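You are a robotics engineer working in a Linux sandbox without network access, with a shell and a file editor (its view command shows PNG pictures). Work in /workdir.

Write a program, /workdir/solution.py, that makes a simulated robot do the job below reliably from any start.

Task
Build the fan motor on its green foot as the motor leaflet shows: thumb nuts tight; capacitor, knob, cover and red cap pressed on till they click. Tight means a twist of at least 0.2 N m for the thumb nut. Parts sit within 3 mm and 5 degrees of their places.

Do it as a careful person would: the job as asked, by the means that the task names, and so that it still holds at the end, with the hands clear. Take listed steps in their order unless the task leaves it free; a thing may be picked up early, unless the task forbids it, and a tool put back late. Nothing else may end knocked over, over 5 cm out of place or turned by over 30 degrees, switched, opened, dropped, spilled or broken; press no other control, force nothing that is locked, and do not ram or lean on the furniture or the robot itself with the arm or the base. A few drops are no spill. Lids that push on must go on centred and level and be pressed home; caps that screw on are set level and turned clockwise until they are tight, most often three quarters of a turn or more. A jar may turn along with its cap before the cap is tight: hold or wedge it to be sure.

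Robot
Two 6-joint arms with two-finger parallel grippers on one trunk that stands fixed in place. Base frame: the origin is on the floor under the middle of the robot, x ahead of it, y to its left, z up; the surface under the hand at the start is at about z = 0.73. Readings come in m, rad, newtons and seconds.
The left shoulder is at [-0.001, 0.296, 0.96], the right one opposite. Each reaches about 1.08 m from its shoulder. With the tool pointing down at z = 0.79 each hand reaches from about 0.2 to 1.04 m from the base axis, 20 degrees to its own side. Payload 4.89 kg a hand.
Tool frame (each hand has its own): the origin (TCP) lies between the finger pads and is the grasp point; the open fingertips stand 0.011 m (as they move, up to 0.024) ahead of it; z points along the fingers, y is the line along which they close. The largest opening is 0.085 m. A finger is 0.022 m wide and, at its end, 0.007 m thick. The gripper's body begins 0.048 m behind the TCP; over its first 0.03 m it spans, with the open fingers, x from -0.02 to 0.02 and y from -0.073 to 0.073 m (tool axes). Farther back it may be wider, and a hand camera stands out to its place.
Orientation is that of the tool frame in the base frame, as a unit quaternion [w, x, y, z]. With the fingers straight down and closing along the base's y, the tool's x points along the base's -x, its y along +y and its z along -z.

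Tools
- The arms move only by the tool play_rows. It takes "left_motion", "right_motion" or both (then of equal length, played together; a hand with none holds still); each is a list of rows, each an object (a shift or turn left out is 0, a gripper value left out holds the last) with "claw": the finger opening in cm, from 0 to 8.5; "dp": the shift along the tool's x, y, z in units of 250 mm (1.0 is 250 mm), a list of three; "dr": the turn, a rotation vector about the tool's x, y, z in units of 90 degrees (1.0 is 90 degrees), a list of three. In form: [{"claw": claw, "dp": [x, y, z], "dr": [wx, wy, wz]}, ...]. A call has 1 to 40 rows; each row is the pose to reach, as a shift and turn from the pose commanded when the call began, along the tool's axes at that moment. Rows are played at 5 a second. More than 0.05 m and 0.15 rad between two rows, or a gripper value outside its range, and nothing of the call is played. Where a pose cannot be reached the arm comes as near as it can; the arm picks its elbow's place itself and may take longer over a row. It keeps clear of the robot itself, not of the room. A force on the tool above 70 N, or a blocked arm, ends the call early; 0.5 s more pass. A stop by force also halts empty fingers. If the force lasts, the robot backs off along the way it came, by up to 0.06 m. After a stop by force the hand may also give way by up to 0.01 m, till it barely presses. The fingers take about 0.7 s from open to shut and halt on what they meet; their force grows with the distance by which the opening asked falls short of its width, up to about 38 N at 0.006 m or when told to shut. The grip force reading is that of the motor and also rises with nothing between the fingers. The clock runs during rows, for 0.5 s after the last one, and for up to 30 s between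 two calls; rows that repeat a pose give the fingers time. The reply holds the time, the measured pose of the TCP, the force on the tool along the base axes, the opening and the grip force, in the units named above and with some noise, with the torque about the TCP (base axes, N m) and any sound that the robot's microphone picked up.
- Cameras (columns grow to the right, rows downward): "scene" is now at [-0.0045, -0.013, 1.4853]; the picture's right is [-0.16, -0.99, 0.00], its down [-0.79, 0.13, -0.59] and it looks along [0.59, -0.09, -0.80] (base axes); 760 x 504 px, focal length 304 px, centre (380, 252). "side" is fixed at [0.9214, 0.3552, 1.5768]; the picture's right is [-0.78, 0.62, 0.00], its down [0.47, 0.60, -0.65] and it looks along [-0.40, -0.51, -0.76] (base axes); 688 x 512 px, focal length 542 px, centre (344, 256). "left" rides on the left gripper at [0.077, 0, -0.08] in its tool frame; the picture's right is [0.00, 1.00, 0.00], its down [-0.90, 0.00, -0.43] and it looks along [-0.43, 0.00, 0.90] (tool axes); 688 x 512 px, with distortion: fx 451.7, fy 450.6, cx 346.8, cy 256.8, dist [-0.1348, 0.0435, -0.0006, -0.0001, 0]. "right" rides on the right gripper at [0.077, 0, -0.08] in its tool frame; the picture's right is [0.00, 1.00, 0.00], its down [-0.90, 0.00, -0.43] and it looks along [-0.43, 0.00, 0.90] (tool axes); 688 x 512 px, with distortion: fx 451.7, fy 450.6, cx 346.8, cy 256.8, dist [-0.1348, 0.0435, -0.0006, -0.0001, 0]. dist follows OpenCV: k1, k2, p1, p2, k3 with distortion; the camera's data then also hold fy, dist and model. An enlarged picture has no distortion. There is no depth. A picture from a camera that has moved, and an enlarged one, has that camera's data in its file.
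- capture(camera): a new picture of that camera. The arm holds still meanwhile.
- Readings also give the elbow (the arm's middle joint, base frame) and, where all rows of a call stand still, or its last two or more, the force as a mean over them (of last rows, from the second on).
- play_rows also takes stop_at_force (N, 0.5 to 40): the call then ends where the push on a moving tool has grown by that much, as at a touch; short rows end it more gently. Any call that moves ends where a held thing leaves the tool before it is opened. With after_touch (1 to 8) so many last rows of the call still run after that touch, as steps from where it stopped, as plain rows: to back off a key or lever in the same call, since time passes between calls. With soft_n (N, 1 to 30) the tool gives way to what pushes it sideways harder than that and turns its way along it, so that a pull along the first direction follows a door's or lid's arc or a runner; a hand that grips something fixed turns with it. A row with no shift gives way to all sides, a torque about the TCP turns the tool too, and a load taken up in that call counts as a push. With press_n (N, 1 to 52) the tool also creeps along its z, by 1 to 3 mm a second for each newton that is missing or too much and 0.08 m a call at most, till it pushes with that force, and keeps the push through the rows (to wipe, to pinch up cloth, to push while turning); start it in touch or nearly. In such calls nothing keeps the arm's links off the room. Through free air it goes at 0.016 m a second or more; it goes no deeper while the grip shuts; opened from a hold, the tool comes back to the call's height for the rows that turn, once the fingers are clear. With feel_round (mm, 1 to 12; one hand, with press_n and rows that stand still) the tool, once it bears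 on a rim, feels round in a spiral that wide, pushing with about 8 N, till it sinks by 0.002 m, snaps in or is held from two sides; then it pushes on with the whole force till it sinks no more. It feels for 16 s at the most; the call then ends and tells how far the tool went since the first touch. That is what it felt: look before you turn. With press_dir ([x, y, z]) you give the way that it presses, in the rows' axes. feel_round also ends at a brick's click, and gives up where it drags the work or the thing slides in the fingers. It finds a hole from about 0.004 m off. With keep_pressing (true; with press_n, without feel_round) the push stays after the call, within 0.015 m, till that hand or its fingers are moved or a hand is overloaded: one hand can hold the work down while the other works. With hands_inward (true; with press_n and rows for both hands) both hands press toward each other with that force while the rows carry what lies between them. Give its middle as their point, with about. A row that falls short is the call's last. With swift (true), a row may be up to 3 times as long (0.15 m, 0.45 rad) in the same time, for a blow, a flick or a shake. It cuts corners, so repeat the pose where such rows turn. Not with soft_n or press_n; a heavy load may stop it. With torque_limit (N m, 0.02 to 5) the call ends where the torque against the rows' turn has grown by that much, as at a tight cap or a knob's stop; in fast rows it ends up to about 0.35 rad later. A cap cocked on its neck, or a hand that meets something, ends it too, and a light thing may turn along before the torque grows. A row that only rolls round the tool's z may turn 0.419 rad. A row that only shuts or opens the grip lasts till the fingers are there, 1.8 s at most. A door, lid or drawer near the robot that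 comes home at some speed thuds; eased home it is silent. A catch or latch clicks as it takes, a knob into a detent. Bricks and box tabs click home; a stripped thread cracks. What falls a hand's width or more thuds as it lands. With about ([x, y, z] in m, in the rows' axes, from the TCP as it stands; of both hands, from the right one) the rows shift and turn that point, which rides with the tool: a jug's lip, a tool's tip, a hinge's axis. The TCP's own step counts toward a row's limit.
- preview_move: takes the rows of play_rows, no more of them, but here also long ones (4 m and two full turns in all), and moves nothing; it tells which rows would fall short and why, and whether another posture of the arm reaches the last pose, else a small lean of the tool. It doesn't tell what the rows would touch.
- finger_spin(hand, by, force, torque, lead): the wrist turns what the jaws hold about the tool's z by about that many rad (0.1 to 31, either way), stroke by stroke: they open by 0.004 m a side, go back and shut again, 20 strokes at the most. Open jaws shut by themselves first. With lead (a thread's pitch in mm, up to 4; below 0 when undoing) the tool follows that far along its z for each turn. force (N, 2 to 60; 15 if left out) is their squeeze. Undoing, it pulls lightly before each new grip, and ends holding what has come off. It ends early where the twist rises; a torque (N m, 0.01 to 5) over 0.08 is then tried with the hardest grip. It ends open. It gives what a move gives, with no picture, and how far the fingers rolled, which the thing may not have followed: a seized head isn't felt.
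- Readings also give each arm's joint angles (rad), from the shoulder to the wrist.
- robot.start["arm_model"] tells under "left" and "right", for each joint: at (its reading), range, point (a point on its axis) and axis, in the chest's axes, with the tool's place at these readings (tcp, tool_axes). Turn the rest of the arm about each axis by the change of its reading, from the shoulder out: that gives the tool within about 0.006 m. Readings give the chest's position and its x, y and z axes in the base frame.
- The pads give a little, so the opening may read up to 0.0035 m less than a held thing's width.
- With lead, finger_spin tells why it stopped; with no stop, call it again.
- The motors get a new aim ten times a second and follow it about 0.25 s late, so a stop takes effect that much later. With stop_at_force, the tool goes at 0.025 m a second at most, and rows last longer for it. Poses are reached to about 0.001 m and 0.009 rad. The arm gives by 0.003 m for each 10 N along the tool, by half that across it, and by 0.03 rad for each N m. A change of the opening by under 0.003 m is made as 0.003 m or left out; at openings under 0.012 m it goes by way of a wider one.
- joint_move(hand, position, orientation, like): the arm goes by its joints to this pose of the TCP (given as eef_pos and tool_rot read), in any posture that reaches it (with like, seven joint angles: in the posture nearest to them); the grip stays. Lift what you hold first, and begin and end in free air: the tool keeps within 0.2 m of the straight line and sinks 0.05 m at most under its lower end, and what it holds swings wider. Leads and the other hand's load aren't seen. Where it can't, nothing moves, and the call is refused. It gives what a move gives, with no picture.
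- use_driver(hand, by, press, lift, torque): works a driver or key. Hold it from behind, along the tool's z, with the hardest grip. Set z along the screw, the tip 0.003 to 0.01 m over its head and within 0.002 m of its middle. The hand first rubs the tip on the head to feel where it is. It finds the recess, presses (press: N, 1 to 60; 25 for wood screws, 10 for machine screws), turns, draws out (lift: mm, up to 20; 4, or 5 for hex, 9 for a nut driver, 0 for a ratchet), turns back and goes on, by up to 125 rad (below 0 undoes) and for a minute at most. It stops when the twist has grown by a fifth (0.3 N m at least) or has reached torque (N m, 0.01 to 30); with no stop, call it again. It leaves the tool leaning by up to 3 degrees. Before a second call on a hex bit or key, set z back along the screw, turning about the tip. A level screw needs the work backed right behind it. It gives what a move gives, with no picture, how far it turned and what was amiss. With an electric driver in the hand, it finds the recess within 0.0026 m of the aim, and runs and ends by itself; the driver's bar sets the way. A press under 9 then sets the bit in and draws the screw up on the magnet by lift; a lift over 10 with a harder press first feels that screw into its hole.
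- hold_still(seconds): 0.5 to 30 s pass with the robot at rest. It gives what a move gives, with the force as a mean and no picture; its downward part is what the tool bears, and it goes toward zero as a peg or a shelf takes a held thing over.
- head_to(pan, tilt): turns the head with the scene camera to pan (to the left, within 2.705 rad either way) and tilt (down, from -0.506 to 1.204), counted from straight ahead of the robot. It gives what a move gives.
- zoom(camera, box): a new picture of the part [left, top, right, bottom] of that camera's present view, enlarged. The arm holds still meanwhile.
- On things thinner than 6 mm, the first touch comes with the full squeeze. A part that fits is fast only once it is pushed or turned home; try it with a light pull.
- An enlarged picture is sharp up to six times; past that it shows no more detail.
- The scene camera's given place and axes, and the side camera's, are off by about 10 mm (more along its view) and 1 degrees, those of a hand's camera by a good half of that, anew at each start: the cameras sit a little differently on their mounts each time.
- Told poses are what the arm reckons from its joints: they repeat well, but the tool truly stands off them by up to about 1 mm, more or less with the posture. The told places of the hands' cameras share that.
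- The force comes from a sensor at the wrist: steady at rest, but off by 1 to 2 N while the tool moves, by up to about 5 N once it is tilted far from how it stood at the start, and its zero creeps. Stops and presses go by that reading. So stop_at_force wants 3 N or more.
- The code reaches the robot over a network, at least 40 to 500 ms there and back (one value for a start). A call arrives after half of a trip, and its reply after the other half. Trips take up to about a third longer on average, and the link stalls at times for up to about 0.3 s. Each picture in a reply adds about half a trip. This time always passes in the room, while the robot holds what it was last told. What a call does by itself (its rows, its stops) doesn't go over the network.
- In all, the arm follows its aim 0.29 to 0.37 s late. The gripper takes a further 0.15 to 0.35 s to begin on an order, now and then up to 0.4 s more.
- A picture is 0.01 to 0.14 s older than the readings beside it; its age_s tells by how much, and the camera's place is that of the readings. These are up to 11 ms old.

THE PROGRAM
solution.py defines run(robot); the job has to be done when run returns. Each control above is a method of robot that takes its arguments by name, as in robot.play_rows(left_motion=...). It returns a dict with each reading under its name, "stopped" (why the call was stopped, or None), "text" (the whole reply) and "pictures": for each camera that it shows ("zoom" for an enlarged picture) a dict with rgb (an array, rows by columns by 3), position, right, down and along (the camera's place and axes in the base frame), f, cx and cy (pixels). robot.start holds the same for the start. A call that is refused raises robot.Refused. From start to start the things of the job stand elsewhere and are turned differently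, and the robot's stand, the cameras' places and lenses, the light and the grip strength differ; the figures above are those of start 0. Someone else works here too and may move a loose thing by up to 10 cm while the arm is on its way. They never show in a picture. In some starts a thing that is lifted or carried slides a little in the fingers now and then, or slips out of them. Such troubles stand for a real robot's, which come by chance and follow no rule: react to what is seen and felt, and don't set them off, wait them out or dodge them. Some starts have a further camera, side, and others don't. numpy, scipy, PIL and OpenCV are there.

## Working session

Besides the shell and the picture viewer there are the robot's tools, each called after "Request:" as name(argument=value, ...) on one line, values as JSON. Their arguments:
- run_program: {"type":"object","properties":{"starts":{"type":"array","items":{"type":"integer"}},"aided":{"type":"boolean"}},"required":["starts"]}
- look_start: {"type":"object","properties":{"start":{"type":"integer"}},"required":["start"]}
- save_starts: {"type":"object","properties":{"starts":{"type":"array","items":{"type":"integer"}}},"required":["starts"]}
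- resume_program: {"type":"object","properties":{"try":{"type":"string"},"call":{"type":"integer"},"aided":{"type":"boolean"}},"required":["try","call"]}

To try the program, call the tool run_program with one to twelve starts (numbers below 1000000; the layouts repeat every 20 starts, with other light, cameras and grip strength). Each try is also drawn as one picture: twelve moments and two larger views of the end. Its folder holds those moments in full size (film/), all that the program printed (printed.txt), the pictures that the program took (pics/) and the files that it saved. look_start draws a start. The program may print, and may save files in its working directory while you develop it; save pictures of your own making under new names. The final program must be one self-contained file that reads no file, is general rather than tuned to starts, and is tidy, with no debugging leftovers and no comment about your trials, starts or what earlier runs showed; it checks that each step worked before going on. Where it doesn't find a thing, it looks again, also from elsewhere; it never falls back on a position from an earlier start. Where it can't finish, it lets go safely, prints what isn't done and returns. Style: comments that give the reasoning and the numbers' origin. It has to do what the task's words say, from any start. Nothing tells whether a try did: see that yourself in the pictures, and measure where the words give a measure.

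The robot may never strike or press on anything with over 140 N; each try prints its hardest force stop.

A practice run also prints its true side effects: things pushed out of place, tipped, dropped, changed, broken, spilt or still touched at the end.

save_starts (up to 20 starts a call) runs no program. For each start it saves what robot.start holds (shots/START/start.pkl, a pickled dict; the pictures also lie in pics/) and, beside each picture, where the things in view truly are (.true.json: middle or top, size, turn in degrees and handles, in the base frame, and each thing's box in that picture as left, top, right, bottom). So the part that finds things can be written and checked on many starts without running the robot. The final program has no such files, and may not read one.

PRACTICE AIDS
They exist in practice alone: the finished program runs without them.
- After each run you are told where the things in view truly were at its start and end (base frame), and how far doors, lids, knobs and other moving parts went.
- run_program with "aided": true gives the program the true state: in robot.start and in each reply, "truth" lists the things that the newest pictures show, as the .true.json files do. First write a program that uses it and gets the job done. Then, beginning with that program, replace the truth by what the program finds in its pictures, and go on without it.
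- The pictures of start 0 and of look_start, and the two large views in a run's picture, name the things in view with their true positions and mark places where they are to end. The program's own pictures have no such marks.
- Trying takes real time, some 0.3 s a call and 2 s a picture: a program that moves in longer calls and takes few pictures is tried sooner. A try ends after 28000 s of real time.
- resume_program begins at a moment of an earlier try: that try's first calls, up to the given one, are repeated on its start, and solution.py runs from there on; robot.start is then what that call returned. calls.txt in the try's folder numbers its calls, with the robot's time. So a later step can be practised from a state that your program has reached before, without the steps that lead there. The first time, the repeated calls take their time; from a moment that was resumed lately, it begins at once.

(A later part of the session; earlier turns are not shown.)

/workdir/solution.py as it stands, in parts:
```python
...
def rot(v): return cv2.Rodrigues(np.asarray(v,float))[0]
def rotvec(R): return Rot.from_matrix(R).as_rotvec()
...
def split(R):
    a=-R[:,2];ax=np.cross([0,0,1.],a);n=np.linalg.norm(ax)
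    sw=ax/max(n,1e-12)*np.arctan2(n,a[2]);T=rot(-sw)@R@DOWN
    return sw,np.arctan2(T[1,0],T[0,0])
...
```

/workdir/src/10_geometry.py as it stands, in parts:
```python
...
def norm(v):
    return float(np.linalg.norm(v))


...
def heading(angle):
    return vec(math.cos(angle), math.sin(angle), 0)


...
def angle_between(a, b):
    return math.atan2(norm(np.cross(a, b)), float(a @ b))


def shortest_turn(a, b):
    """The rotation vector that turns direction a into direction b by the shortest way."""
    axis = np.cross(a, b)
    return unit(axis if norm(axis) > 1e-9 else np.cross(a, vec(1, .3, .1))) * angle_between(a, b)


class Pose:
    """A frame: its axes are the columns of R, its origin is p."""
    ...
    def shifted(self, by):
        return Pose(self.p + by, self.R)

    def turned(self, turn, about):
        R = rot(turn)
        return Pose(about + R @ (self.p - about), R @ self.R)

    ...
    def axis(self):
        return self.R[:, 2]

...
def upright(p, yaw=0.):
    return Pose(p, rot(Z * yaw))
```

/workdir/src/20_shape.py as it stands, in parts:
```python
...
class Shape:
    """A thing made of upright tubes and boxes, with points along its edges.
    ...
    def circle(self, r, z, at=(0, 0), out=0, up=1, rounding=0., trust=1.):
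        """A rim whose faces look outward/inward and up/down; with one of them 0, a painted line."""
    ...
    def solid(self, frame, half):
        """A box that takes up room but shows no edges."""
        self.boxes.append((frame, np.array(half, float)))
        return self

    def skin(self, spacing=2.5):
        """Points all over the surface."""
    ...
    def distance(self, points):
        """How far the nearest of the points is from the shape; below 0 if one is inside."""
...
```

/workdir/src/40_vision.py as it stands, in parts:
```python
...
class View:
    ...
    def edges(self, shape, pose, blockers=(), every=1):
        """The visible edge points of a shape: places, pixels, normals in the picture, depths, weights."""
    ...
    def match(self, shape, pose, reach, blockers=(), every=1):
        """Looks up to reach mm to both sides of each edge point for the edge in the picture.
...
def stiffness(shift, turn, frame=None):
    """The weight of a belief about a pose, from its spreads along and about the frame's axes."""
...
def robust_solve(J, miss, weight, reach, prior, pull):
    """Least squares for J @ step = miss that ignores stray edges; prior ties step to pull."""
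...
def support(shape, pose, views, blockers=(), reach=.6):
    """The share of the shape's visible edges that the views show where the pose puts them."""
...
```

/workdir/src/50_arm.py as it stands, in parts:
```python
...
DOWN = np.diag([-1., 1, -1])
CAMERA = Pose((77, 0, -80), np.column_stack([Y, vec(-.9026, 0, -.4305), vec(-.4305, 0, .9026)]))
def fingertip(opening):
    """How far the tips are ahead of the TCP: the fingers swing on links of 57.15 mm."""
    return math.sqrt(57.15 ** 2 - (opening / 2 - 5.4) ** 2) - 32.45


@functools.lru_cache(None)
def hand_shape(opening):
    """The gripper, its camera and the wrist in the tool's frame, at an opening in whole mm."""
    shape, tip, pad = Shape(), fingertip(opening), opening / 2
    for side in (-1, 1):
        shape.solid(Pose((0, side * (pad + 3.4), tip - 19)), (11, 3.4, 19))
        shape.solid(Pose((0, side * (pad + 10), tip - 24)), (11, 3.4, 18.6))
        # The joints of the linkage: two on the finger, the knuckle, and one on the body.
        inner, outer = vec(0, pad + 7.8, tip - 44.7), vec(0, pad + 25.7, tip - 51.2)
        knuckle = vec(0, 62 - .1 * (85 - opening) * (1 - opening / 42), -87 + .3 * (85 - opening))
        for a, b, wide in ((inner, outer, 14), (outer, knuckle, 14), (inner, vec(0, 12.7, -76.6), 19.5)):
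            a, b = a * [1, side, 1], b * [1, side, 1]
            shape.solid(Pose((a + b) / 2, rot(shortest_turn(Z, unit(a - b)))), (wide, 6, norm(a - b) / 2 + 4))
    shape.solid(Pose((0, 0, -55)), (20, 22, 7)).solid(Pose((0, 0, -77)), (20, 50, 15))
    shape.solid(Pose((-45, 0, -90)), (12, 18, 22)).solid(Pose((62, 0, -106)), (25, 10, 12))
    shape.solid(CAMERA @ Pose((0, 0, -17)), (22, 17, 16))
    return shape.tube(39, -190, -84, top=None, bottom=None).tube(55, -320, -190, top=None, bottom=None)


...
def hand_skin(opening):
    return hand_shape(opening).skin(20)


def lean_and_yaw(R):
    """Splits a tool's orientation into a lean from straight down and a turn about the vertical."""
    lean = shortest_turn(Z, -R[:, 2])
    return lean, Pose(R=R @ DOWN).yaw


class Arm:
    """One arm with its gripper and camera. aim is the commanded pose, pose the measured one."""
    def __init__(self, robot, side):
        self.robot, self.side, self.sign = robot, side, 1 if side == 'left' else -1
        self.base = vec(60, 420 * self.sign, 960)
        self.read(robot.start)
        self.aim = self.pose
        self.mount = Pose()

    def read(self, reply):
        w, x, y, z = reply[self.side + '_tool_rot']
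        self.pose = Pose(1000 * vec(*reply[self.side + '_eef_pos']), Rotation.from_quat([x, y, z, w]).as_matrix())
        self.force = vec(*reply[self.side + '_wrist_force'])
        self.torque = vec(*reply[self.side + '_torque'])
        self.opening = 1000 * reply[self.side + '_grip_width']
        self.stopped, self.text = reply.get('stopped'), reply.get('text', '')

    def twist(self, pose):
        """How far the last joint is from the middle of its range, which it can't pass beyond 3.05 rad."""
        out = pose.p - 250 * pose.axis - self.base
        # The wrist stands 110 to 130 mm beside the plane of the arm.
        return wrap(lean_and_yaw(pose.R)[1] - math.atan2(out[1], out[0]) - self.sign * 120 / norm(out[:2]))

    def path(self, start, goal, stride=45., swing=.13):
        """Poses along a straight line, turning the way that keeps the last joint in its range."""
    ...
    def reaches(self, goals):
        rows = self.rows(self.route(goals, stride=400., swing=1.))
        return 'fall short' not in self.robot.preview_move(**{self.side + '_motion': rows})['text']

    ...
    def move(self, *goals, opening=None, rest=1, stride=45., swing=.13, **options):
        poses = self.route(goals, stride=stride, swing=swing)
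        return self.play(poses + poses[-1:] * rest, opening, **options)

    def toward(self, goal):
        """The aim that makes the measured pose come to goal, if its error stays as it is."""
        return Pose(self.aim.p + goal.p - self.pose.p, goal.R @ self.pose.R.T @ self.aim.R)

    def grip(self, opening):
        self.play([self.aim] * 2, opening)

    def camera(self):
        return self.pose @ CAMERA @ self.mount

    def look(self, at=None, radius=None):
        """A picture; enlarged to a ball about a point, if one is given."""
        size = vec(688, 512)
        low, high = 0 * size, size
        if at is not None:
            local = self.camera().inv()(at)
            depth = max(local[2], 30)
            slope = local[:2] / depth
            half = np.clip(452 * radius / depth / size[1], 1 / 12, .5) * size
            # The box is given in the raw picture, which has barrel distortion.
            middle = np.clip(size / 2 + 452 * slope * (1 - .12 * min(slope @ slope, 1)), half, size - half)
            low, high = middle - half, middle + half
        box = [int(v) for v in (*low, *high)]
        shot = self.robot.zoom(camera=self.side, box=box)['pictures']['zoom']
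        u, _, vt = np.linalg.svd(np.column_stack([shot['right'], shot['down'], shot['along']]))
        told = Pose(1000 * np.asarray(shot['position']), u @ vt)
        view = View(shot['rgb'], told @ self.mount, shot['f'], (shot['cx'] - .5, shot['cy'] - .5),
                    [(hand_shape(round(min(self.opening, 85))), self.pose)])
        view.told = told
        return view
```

View /workdir/pics/t.png

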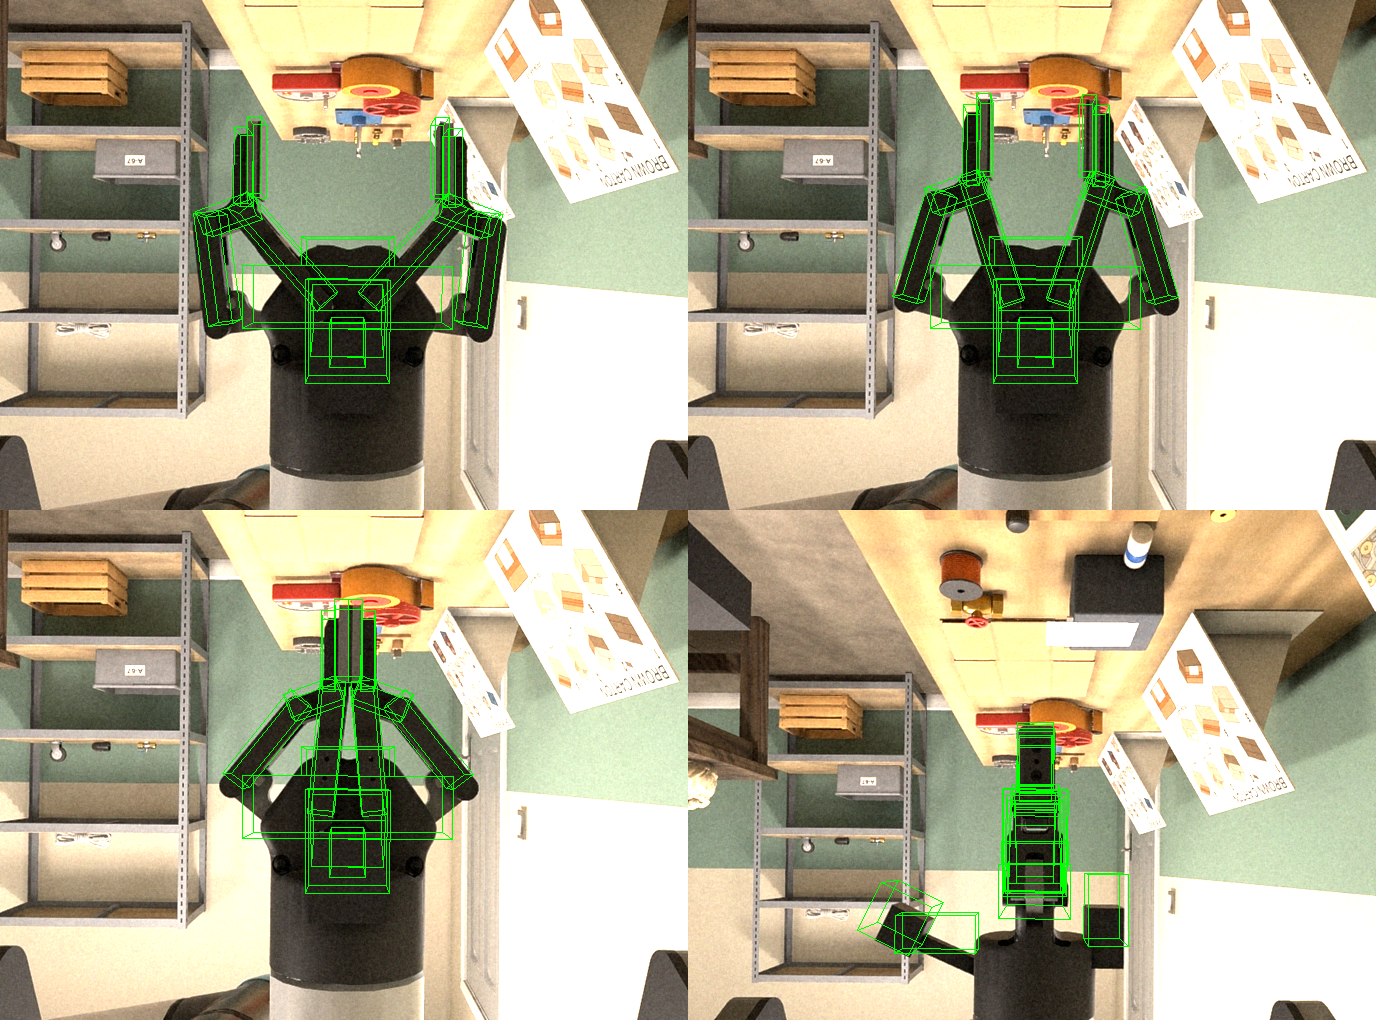

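```bash
cd /workdir; python - <<'EOF'
s=open('src/50_arm.py').read()
s=s.replace("-87 + .3 * (85 - opening))","-92 + .3 * (85 - opening))").replace("shape.solid(Pose((-45, 0, -90)), (12, 18, 22))","shape.solid(Pose((-45, 0, -100)), (12, 18, 20))")
s=s.replace("""        self.mount = Pose()

""","""        self.mount = Pose()
        self.focal = 452.

""")
s=s.replace("452 * radius","self.focal * radius").replace("452 * slope","self.focal * slope")
open('src/50_arm.py','w').write(s)
EOF
cat > src/60_bench.py <<'EOF'
# ---------------------------------------------------------------------------------------------
# What is where on the bench
# ---------------------------------------------------------------------------------------------

def spread_evenly(points, spacing):
    """One point of each cube of that size."""
    return points[np.unique(np.floor(points / spacing).astype(int) @ [1, 10 ** 4, 10 ** 8], return_index=True)[1]]


class Thing:
    def __init__(self, kind, pose):
        self.kind, self.pose, self.built = kind, pose, False

    @property
    def middle(self):
        return self.pose(self.kind.middle)


class Bench:
    """The foot, the parts, and points on whatever else stands on the table."""

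    def __init__(self):
        self.foot, self.things, self.clutter = None, [], np.zeros((0, 3))

    def blockers(self, near, without=None):
        """The shapes that may hide something at a point."""
        return [(FOOT, self.foot)] * (without is not FOOT and norm(self.foot.p - near) < 250) + [
            (thing.kind.shape, thing.pose) for thing in self.things
            if thing is not without and norm(thing.middle - near) < thing.kind.radius + 110]

    def cloud(self, without=None):
        return np.vstack([self.clutter, self.foot(FOOT_SKIN),
                          *(thing.pose(thing.kind.skin) for thing in self.things if thing is not without)])

    def surroundings(self, near, without=None):
        """Points on everything that a hand working at a point could touch, the nearest the densest."""
        cloud = self.cloud(without)
        away = np.linalg.norm(cloud - near, axis=1)
        return np.vstack([spread_evenly(cloud[away < 70], 2.), spread_evenly(cloud[(away >= 70) & (away < 380)], 6.)])

    def headroom(self, points, without=None, margin=20.):
        """How far the points must be raised to pass over everything within margin of them."""
        cloud, cell = self.cloud(without), 5.
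        heights = np.full((400, 400), TABLE, np.float32)

        def cells(p):
            return tuple(np.clip((p[:, :2] + [500, 1000]) / cell, 0, 399).astype(int).T)

        np.maximum.at(heights, cells(cloud), cloud[:, 2])
        size = 2 * round(margin / cell) + 1
        heights = cv2.dilate(heights, cv2.getStructuringElement(cv2.MORPH_ELLIPSE, (size, size)))
        return float(np.max(heights[cells(points)] - points[:, 2]))


def clearance(tool, opening, cloud):
    """The gap between the hand and the points or the table."""
    opening = round(opening)
    local = tool.inv()(cloud)
    local = local[(abs(local[:, 0] - 25) < 105) & (abs(local[:, 1]) < 95) & (local[:, 2] < 45)]
    return min(hand_shape(opening).distance(local), tool(hand_skin(opening))[:, 2].min() - TABLE)


def calibrate(views, foot, mount, reaches):
    """Fits the foot's place and the error of a hand camera's mount to views from several sides.

    Each view may also shift a little by itself, as the arm stands off its told pose.
    """
    first, shifts = foot, np.zeros((len(views), 3))
    # The foot stands level on the table; a mount is off by about 6 mm and 0.6 degrees.
    prior = np.diag(1 / np.square([30, 30, .5, 1e-4, 1e-4, .3] + [6] * 3 + [.012] * 3 + [.3] * shifts.size))
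    for reach in reaches:
        rows, misses, weights = [], [], []
        for i, view in enumerate(views):
            view.camera = (view.told @ mount).shifted(shifts[i])
            found = view.match(FOOT, foot, reach)
            if found:
                points, directions, miss, weight, quality = found
                own = np.zeros((len(points), shifts.size))
                own[:, 3 * i:3 * i + 3] = -directions
                R = view.camera.R
                rows.append(np.hstack([directions, np.cross(points - foot.p, directions), -directions @ R,
                                       -np.cross(points - view.camera.p, directions) @ R, own]))
                misses.append(miss)
                weights.append(weight * quality)
        pull = np.concatenate([vec(*first.p[:2], TABLE) - foot.p, rotvec(first.R @ foot.R.T),
                               -mount.p, -rotvec(mount.R), -shifts.ravel()])
        step = robust_solve(np.vstack(rows), np.concatenate(misses), np.concatenate(weights), reach, prior, pull)
        foot = foot.turned(step[3:6], foot.p).shifted(step[:3])
        mount = mount @ Pose(step[6:9], rot(step[9:12]))
        shifts += step[12:].reshape(-1, 3)
    return foot, mount


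EOF
cat > dev/harness.py <<'EOF'
# ---- development harness ----
import pickle, time, os, json, traceback
np.set_printoptions(precision=2, suppress=True, linewidth=200)
LOG = open('log.txt', 'w')
T0 = time.time()
def log(*a): print(*a, file=LOG, flush=True)
def pz(P): return f'{P.p} lean {np.degrees(shortest_turn(Z, P.axis if P.axis[2] > -.3 else -P.axis))[:2]} yaw {math.degrees(P.yaw if P.axis[2] > -.3 else lean_and_yaw(P.R)[1]):.1f}'
class Proxy:
    def __init__(s, robot, n=0): s.robot = robot; s.start = robot.start; s.Refused = robot.Refused; s.n = n; s.truth = robot.start.get('truth')
    def __getattr__(s, name):
        def call(**kw):
            t = time.time(); s.n += 1
            r = getattr(s.robot, name)(**kw)
            if r.get('truth'): s.truth = r['truth']
            opts = {k: v for k, v in kw.items() if not k.endswith('_motion')}
            line = f'#{s.n} [{time.time()-T0:.0f}s +{time.time()-t:.1f}] {name} {opts if name not in ("zoom",) else kw["camera"]}'
            for h in ('left', 'right'):
                if (h + '_motion' in kw or kw.get('hand') == h) and h + '_eef_pos' in r:
                    m = kw.get(h + '_motion', [{}])
                    line += f' {h[0].upper()} n={len(m)} claw={m[-1].get("claw", -1):.2f} t={r["time_s"]} p={np.array(r[h+"_eef_pos"])*1000} f={r[h+"_wrist_force"]} tq={r[h+"_torque"]} w={r[h+"_grip_width"]*1000:.1f} g={r[h+"_grasp_force"]}'
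            if name not in ('zoom', 'capture'):
                extra = [l for l in r['text'].split('\n') if l and not l.startswith(('left_', 'right_', 'time_s', 'chest', 'head', 'left joints', 'right joints'))]
                if name == 'preview_move' and 'fall short' not in r['text']: extra = ['ok']
                if extra: line += '\n       ' + ' | '.join(extra)[:420]
            log(line)
            return r
        return call
NDBG = [0]
def dbg(name, view, items, blockers=()):
    im = view.rgb.copy(); cols = [(0,255,0),(255,0,255),(0,255,255),(255,0,0),(0,0,255)]
    for k, (sh, po) in enumerate(items):
        for u, v in view.edges(sh, po, blockers)[1]: cv2.circle(im, (int(round(u*8)), int(round(v*8))), 6, cols[k % 5], -1, cv2.LINE_AA, 3)
    NDBG[0] += 1
    cv2.putText(im, f'{NDBG[0]} {name}', (5, 20), 0, .6, (255, 255, 255), 2)
    os.makedirs('dbg', exist_ok=True); cv2.imwrite(f'dbg/{NDBG[0]:03d}_{name.replace(" ", "_")}.jpg', im[..., ::-1])
KINDS_BY_NAME = {k.name: k for k in globals().values() if isinstance(k, Kind)}
def plain(P): return (P.p, P.R)
def save_state(job, tag):
    b = job.bench
    st = dict(n=job.robot.n, foot=plain(b.foot), clutter=b.clutter, things=[(t.kind.name, plain(t.pose), t.built) for t in b.things],
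              arms=[(plain(a.mount), plain(a.aim)) for a in job.arms], extra=getattr(job, 'extra', None))
    pickle.dump(st, open(f'state_{tag}.pkl', 'wb')); log(f'== state {tag} after call {job.robot.n}')
def load_state(job, path):
    st = pickle.load(open(path, 'rb')); b = job.bench; job.robot.n = st['n']
    b.foot = Pose(*st['foot']); b.clutter = st['clutter']; b.things = []
    for name, P, built in st['things']:
        t = Thing(KINDS_BY_NAME[name], Pose(*P)); t.built = built; b.things.append(t)
    for a, (m, aim) in zip(job.arms, st['arms']): a.mount = Pose(*m); a.aim = Pose(*aim)
    return st
EOF
cat > dev/exp1.py <<'EOF'
# first physics trial on start 0, places typed in
class Job:
    def __init__(self, robot):
        self.robot = robot; self.arms = [Arm(robot, 'left'), Arm(robot, 'right')]; self.bench = Bench()
    def park(self, arm):
        self.travel(arm, Pose((420, 520 * arm.sign, 1150), DOWN))
    def travel(self, arm, goal, held=None, opening=None):
        own = hand_skin(round(min(arm.opening, 85)))
        if held: own = np.vstack([own, held[1](held[0].kind.skin[::7])])
        pts = np.vstack([p(own) for p in arm.path(arm.aim, goal, 15., .2)] + [arm.aim(own)])
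        lift = self.bench.headroom(pts, held and held[0]) + 15
        goals = [arm.aim.shifted(Z * lift), goal.shifted(Z * lift), goal] if lift > 0 else [goal]
        return arm.move(*goals, opening=opening)
    def calibrate(self, arm):
        b = self.bench; views = []; at = b.foot((0, -40, 40))
        for yaw, pitch in ((-2.2, 0), (-1.1, -.4), (0, 0), (1.1, -.4), (2.2, 0))[::arm.sign]:
            R = rot(Z * yaw) @ DOWN @ rot(Y * -pitch)
            tool = Pose(at - R @ CAMERA(Z * 240), R)
            self.travel(arm, tool); views.append(arm.look(at, 115))
        foot, arm.mount = calibrate(views, b.foot, Pose(), [10, 8, 6, 5, 4, 3, 2, 1.5, 1, .7, .5])
        log('calibrated', arm.side, pz(foot), arm.mount.p, np.degrees(rotvec(arm.mount.R)), support(FOOT, foot, views))
        dbg('cal', views[1], [(FOOT, foot)]); b.foot = foot
    def use(self, arm):
        other = self.arms[arm is self.arms[0]]
        if abs(other.aim.p[1]) < 500 or other.aim.p[2] < 1100: self.park(other)
    def plan(self, thing, step, arm, leans=(0,)):
        kind, b = thing.kind, self.bench
        seat = b.foot @ step.seat
        here, there = b.surroundings(thing.middle), b.surroundings(seat(kind.middle), thing)
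        wide = min(kind.width + 2 * kind.room, 85); options = []
        for lean in leans:
          for rank, tip in enumerate(kind.tips):
            R = DOWN @ rot(Y * lean)
            hold = Pose(Z * (tip + 10 * abs(lean)) - R @ Z * (fingertip(kind.width) + (0 if not lean else -6)), R)
            def cost(tool, cloud, w):
                gap = min(clearance(tool, w, cloud), clearance(tool, kind.width + 2, cloud) if cloud is there else 9)
                return (10 if gap < .5 else 0) + 2 / max(gap, .3) + .1 * arm.twist(tool) ** 2 + 5 * max(abs(arm.twist(tool)) - 2.5, 0) + 2 * angle_between(-tool.axis, Z) ** 2, gap
            spins = np.arange(0, 2 * PI - .01, kind.period if kind.across else PI / 12)
            if kind.period:
                pick = {s: cost(thing.pose @ upright((0, 0, 0), s) @ hold, here, wide) for s in spins}
                for s in sorted(pick, key=pick.get)[:4]:
                    h = upright((0, 0, 0), s) @ hold
                    for k in np.arange(0, 2 * PI - .01, kind.period):
                        S = seat @ upright((0, 0, 0), k); c = cost(S @ h, there, kind.width + 4)
                        options.append((pick[s][0] + c[0] + .2 * rank, h, S, pick[s][1], c[1]))
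            else:
                pick = {s: cost(thing.pose @ upright((0, 0, 0), s) @ hold, here, wide) for s in spins}
                put = {s: cost(seat @ upright((0, 0, 0), s) @ hold, there, kind.width + 4) for s in spins}
                for s in sorted(pick, key=pick.get)[:4]:
                    for u in sorted(put, key=put.get)[:2]:
                        options.append((pick[s][0] + put[u][0] + .2 * rank, upright((0, 0, 0), s) @ hold, seat @ upright((0, 0, 0), u - s), pick[s][1], put[u][1]))
        for c, h, S, g0, g1 in sorted(options, key=lambda o: o[0])[:10]:
            if arm.reaches([(thing.pose @ h).shifted(Z * 150), thing.pose @ h, (thing.pose @ h).shifted(Z * 150), (S @ h).shifted(Z * 100), S @ h]):
                log('plan', kind.name, 'cost %.2f gaps %.1f %.1f' % (c, g0, g1), 'pick', pz(thing.pose @ h), 'put', pz(S @ h)); return h, S
    def pick(self, arm, thing, hold):
        kind, b = thing.kind, self.bench; wide = min(kind.width + 2 * kind.room, 85)
        tool = thing.pose @ hold
        tips = tool(Z * fingertip(wide))[2]; back = (thing.pose(kind.skin)[:, 2].max() + 25 - tips) / -tool.axis[2]
        self.travel(arm, tool @ Pose(-Z * back), opening=wide)
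        view = arm.look(thing.middle, kind.radius + 8); bl = b.blockers(thing.middle, thing)
        old = thing.pose
        prior = stiffness([3, 3, .3], [.005, .005, .1 if kind.period else 1e-4]) if thing.pose.tilt < .1 else stiffness([3, 3, .3], [.05, .05, .05])
        thing.pose = fit(kind.shape, old, [view], prior, [4, 3, 2, 1.5, 1, .7, .5], bl, pivot=kind.middle)
        log('seen', pz(thing.pose), 'moved', thing.pose.p - old.p, 'support %.2f' % support(kind.shape, thing.pose, [view], bl)); dbg('pick ' + kind.name, view, [(kind.shape, thing.pose)], bl)
        tool = thing.pose @ hold
        arm.move(arm.toward(tool @ Pose(-Z * (back - 21))))
        ok = arm.move(arm.toward(tool), stop_at_force=6)
        log('at grasp: err', arm.pose.p - tool.p, ok)
        arm.grip(0)
        held = arm.pose.inv() @ thing.pose
        log('held y off %.2f' % held(Z * kind.band[1])[1], 'width', arm.opening)
        held = held.shifted(-Y * held(Z * kind.band[1])[1])
        arm.move(arm.aim.shifted(Z * 30))
        return held
    def sight(self, arm, thing, held, name):
        kind, b = thing.kind, self.bench
        now = arm.pose @ held
        view = arm.look(now(kind.middle), kind.radius + 10)
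        prior = stiffness([1, .5, .5], [.01, .03, .03] , arm.pose.R)
        seen = fit(kind.shape, now, [view], prior, [2, 1.5, 1, .7, .5, .4], pivot=kind.middle)
        new = arm.pose.inv() @ seen
        log('in hand: shift', new.p - held.p, 'turn', np.degrees(rotvec(new.R @ held.R.T)), 'support %.2f' % support(kind.shape, seen, [view])); dbg(name + kind.name, view, [(kind.shape, seen)])
        return new
    def sight_foot(self, arm, thing, held):
        b = self.bench; thing.pose = arm.pose @ held
        view = arm.look(); bl = b.blockers(b.foot.p, FOOT)
        seen = fit(FOOT, b.foot, [view], stiffness([2, 2, .1], [1e-4, 1e-4, .02]), [2, 1.5, 1, .7, .5], bl)
        log('foot: shift', seen.p - b.foot.p, 'turn %.2f' % math.degrees(seen.yaw - b.foot.yaw), 'support %.2f' % support(FOOT, seen, [view], bl)); dbg('foot', view, [(FOOT, seen)] + [(t.kind.shape, t.pose) for t in b.things if t.built], bl)
        b.foot = seen
    def place(self, arm, thing, held, step, seat):
        kind, b = thing.kind, self.bench; rel = b.foot.inv() @ seat
        goal = lambda up: (b.foot @ rel).shifted(Z * up) @ held.inv()
        self.travel(arm, goal(step.entry + 8), (thing, held))
        held = self.sight(arm, thing, held, 'held ')
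        self.sight_foot(arm, thing, held)
        arm.move(arm.toward(goal(step.entry + 3)))
        log('over entry: err', arm.pose.p - goal(step.entry + 3).p)
        ok = arm.move(arm.toward(goal(-2)), stop_at_force=6)
        up = (b.foot @ rel).inv()((arm.pose @ held).p)
        log('down: ok', ok, 'part rel. seat', up, 'force', arm.force)
        return held, up
    def release(self, arm, thing, held, step, seat):
        kind, b = thing.kind, self.bench
        arm.grip(kind.width + 2 * min(kind.room, 3)); thing.pose = seat; thing.built = True
        tips = arm.pose(Z * fingertip(kind.width))[2]
        arm.move(arm.aim.shifted(Z * (max(TABLE + 160, seat.p[2] + kind.height + 30) - tips)))
        view = arm.look(thing.middle, kind.radius + 25); bl = b.blockers(thing.middle, thing)
        seen = fit(kind.shape, seat, [view], stiffness([.5, .5, 5], [.03, .03, .03]), [4, 3, 2, 1.5, 1, .7, .5], bl)
        log('after: rel. seat', seat.inv()(seen.p), 'tilt %.1f' % math.degrees(seen.tilt), 'support %.2f' % support(kind.shape, seen, [view], bl)); dbg('built ' + kind.name, view, [(kind.shape, seen)], bl)
def seeds(job):
    b = job.bench; rad = math.radians; a = heading(rad(67 - 90))
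    b.foot = upright((561, -59.5, 730))
    for k, p, yaw in ((BLACK, (391, 2, 730), -116), (BEARING, (646, -306, 740), 0), (BEARING, (689, -151, 730), 0), (STATOR, (425.8, 189.5, 730), -96.6), (ROTOR, (662, -29, 730), 0), (SLEEVE, (454, -495, 730), 0),
        (SILVER, (531, 122, 730), -5), (COLLAR, (420, -166, 730), 0), (FAN, (664.8, 180.4, 730), 52.8), (TERMINAL, (740, -474, 730), 2), (NUT, (429, -88, 730), 0), (NUT, (363, -311, 730), 0), (NUT, (511, -289, 740), 0), (NUT, (831, -439, 730), 0),
        (CAP, (724.5, -425.4, 730), 0), (KNOB, (591.7, -500.5, 730), 0), (COVER, (385, -382.2, 730), 102)):
        b.things.append(Thing(k, upright(p, rad(yaw))))
    b.things.append(Thing(CAPACITOR, Pose((333.1, -235.6, 742.3), rot(shortest_turn(Z, a)))))
    b.clutter = upright((645, 52, 730))(Shape().box(64, 64, 0, 30).skin())
EOF
cat > dev/mk.sh <<'EOF'
#!/bin/bash
# usage: mk.sh extra files...   -> solution.py
cd /workdir; python - "$@" <<'P'
import sys,glob
fs=[f for f in sorted(glob.glob('src/*.py')) if not (f[4]>='7' and any('exp' in a for a in sys.argv[1:]))]+sys.argv[1:]
open('solution.py','w').write('\n\n\n'.join(open(f).read().strip('\n') for f in fs)+'\n')
P
python -m py_compile solution.py
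EOF
chmod +x dev/mk.sh
cat > dev/main.py <<'EOF'
def run(robot):
    job = Job(Proxy(robot)); seeds(job); b = job.bench
    try:
        for arm in job.arms[::-1]:
            job.use(arm); job.calibrate(arm)
        for i, step in enumerate(STEPS[:7]):
            save_state(job, i)
            thing = min((t for t in b.things if t.kind is step.kind and not t.built), key=lambda t: norm(t.middle - b.foot.p))
            arm = job.arms[int(thing.middle[1] < -100)]; job.use(arm)
            hold, seat = job.plan(thing, step, arm)
            held = job.pick(arm, thing, hold)
            rel = b.foot.inv() @ seat
            held, up = job.place(arm, thing, held, step, seat)
            if up[2] > 4: log('stuck'); job.sight(arm, thing, held, 'stuck '); break
            job.release(arm, thing, held, step, b.foot @ rel)
        save_state(job, 'end')
    except Exception: log(traceback.format_exc())
EOF
dev/mk.sh dev/harness.py dev/exp1.py dev/main.py
```

```text
(no output)
```

Request:
run_program(starts=[0])

```text
start 0: the program ran to its end; ended at 22 s after 11 calls; force stops 0; side effects: none; picture: runs/008_start0/film.png
truly, at the start (base frame, m): black end shield middle [0.391, 0.002, 0.742], turned -116.0 degrees; ball bearing middle [0.646, -0.306, 0.745], turned -15.0 degrees; wound stator middle [0.425, 0.189, 0.751], turned -97.0 degrees; rotor middle [0.662, -0.029, 0.792], turned 30.0 degrees; shaft sleeve middle [0.454, -0.495, 0.735], turned -92.0 degrees; ball bearing middle [0.689, -0.151, 0.735], turned -7.0 degrees; silver end shield middle [0.531, 0.122, 0.751], turned -5.0 degrees; dust collar middle [0.42, -0.166, 0.734], turned 48.0 degrees; fan wheel middle [0.664, 0.177, 0.74], turned -91.0 degrees; terminal block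 middle [0.74, -0.474, 0.738], turned -178.0 degrees; thumb nut middle [0.429, -0.088, 0.737], turned 128.0 degrees; thumb nut middle [0.363, -0.311, 0.737], turned -105.0 degrees; thumb nut middle [0.511, -0.289, 0.747], turned -77.0 degrees; thumb nut middle [0.831, -0.439, 0.737], turned 180.0 degrees; shaft cap middle [0.724, -0.425, 0.736], turned -126.0 degrees; capacitor middle [0.357, -0.246, 0.742], turned 67.0 degrees
truly, at the end (base frame, m): black end shield middle [0.391, 0.002, 0.742], turned -116.0 degrees; ball bearing middle [0.646, -0.306, 0.745], turned -15.0 degrees; wound stator middle [0.425, 0.189, 0.751], turned -97.0 degrees; rotor middle [0.662, -0.029, 0.792], turned 30.0 degrees; shaft sleeve middle [0.454, -0.495, 0.735], turned -92.0 degrees; ball bearing middle [0.689, -0.151, 0.735], turned -7.0 degrees; silver end shield middle [0.531, 0.122, 0.751], turned -5.0 degrees; dust collar middle [0.42, -0.166, 0.734], turned 48.0 degrees; fan wheel middle [0.664, 0.177, 0.74], turned -91.0 degrees; terminal block middle [0.74, -0.474, 0.738], turned -178.0 degrees; thumb nut middle [0.429, -0.088, 0.737], turned 128.0 degrees; thumb nut middle [0.363, -0.311, 0.737], turned -105.0 degrees; thumb nut middle [0.511, -0.289, 0.747], turned -77.0 degrees; thumb nut middle [0.831, -0.439, 0.737], turned 180.0 degrees; shaft cap middle [0.724, -0.425, 0.736], turned -126.0 degrees; capacitor middle [0.357, -0.246, 0.742], turned 67.0 degrees
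```

```bash
cd /workdir; cat runs/008_start0/log.txt; cat runs/008_start0/calls.txt | head -5
```

```text
#1 [2s +2.4] play_rows {} L n=13 claw=-1.00 t=3.4 p=[ 420.4  520.2 1149.2] f=[0.0, -0.4, 0.1] tq=[0.06, 0.0, 0.01] w=85.2 g=0.0
#2 [5s +3.0] play_rows {} R n=18 claw=-1.00 t=7.8 p=[ 576.1 -121.2  907.1] f=[-0.4, 0.2, -0.1] tq=[-0.04, -0.05, 0.0] w=85.2 g=0.0
#3 [7s +1.1] zoom right
#4 [8s +1.6] play_rows {} R n=11 claw=-1.00 t=11.2 p=[574.1 -74.2 906.4] f=[-1.3, -0.9, 0.5] tq=[0.13, -0.23, 0.0] w=85.2 g=0.0
#5 [9s +0.8] zoom right
#6 [12s +2.5] play_rows {} R n=11 claw=-1.00 t=14.5 p=[534.2 -99.6 906.8] f=[0.3, 0.4, 0.2] tq=[-0.06, 0.05, 0.0] w=85.2 g=0.1
#7 [12s +1.0] zoom right
#8 [14s +1.5] play_rows {} R n=11 claw=-1.00 t=17.8 p=[ 574.  -125.7  905.9] f=[1.5, -0.9, -0.8] tq=[0.14, 0.26, 0.06] w=85.2 g=0.1
#9 [15s +0.8] zoom right
#10 [17s +2.4] play_rows {} R n=11 claw=-1.00 t=21.1 p=[576.9 -78.5 906.8] f=[-0.1, -0.1, 0.1] tq=[0.02, -0.02, -0.02] w=85.2 g=0.2
#11 [18s +1.1] zoom right
Traceback (most recent call last):
  File "solution.py", line 969, in run
    job.use(arm); job.calibrate(arm)
                  ~~~~~~~~~~~~~^^^^^
  File "solution.py", line 864, in calibrate
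    foot, arm.mount = calibrate(views, b.foot, Pose(), [10, 8, 6, 5, 4, 3, 2, 1.5, 1, .7, .5])
                      ~~~~~~~~~^^^^^^^^^^^^^^^^^^^^^^^^^^^^^^^^^^^^^^^^^^^^^^^^^^^^^^^^^^^^^^^
  File "solution.py", line 787, in calibrate
    step = robust_solve(np.vstack(rows), np.concatenate(misses), np.concatenate(weights), reach, prior, pull)
                        ~~~~~~~~~^^^^^^
ValueError: need at least one array to concatenate

1 3.4 s play_rows
2 7.8 s play_rows
3 8.0 s zoom
4 11.2 s play_rows
5 11.4 s zoom
```

```bash
cd /workdir; python - <<'EOF'
s=open('src/50_arm.py').read()
s=s.replace('''def hand_shape(opening):
    """The gripper, its camera and the wrist in the tool's frame, at an opening in whole mm."""
''','''def hand_shape(opening, body=True):
    """The fingers in the tool's frame at an opening in whole mm; with body, also palm, camera and wrist."""
''')
s=s.replace("""    shape.solid(Pose((0, 0, -55)), (20, 22, 7))""","""    if not body:
        return shape
    shape.solid(Pose((0, 0, -55)), (20, 22, 7))""")
s=s.replace("hand_shape(round(min(self.opening, 85))), self.pose","hand_shape(round(self.opening), False), self.pose")
open('src/50_arm.py','w').write(s)
EOF
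dev/mk.sh dev/harness.py dev/exp1.py dev/main.py
```

```text
(no output)
```

Request:
run_program(starts=[0])

```text
start 0: the program ran to its end; ended at 213 s after 129 calls; force stops 0; side effects: motor upper is still touched; picture: runs/009_start0/film.png
truly, at the start (base frame, m): black end shield middle [0.391, 0.002, 0.742], turned -116.0 degrees; ball bearing middle [0.646, -0.306, 0.745], turned -15.0 degrees; wound stator middle [0.425, 0.189, 0.751], turned -97.0 degrees; rotor middle [0.662, -0.029, 0.792], turned 30.0 degrees; shaft sleeve middle [0.454, -0.495, 0.735], turned -92.0 degrees; ball bearing middle [0.689, -0.151, 0.735], turned -7.0 degrees; silver end shield middle [0.531, 0.122, 0.751], turned -5.0 degrees; dust collar middle [0.42, -0.166, 0.734], turned 48.0 degrees; fan wheel middle [0.664, 0.177, 0.74], turned -91.0 degrees; terminal block middle [0.74, -0.474, 0.738], turned -178.0 degrees; thumb nut middle [0.429, -0.088, 0.737], turned 128.0 degrees; thumb nut middle [0.363, -0.311, 0.737], turned -105.0 degrees; thumb nut middle [0.511, -0.289, 0.747], turned -77.0 degrees; thumb nut middle [0.831, -0.439, 0.737], turned 180.0 degrees; shaft cap middle [0.724, -0.425, 0.736], turned -126.0 degrees; capacitor middle [0.357, -0.246, 0.742], turned 67.0 degrees
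truly, at the end (base frame, m): black end shield middle [0.561, -0.06, 0.768], turned -90.0 degrees; ball bearing middle [0.56, -0.06, 0.819], turned 16.0 degrees; wound stator middle [0.56, -0.059, 0.789], turned -90.0 degrees; rotor middle [0.56, -0.06, 0.814], turned 15.0 degrees; shaft sleeve middle [0.56, -0.06, 0.809], turned -31.0 degrees; ball bearing middle [0.56, -0.06, 0.766], turned -7.0 degrees; silver end shield middle [0.561, -0.06, 0.864], turned -5.0 degrees; dust collar middle [0.42, -0.166, 0.734], turned 48.0 degrees; fan wheel middle [0.664, 0.177, 0.74], turned -91.0 degrees; terminal block middle [0.74, -0.474, 0.738], turned -178.0 degrees; thumb nut middle [0.429, -0.088, 0.737], turned 128.0 degrees; thumb nut middle [0.363, -0.311, 0.737], turned -105.0 degrees; thumb nut middle [0.511, -0.289, 0.747], turned -77.0 degrees; thumb nut middle [0.831, -0.439, 0.737], turned 180.0 degrees; shaft cap middle [0.724, -0.425, 0.736], turned -126.0 degrees; capacitor middle [0.357, -0.246, 0.742], turned 67.0 degrees
```

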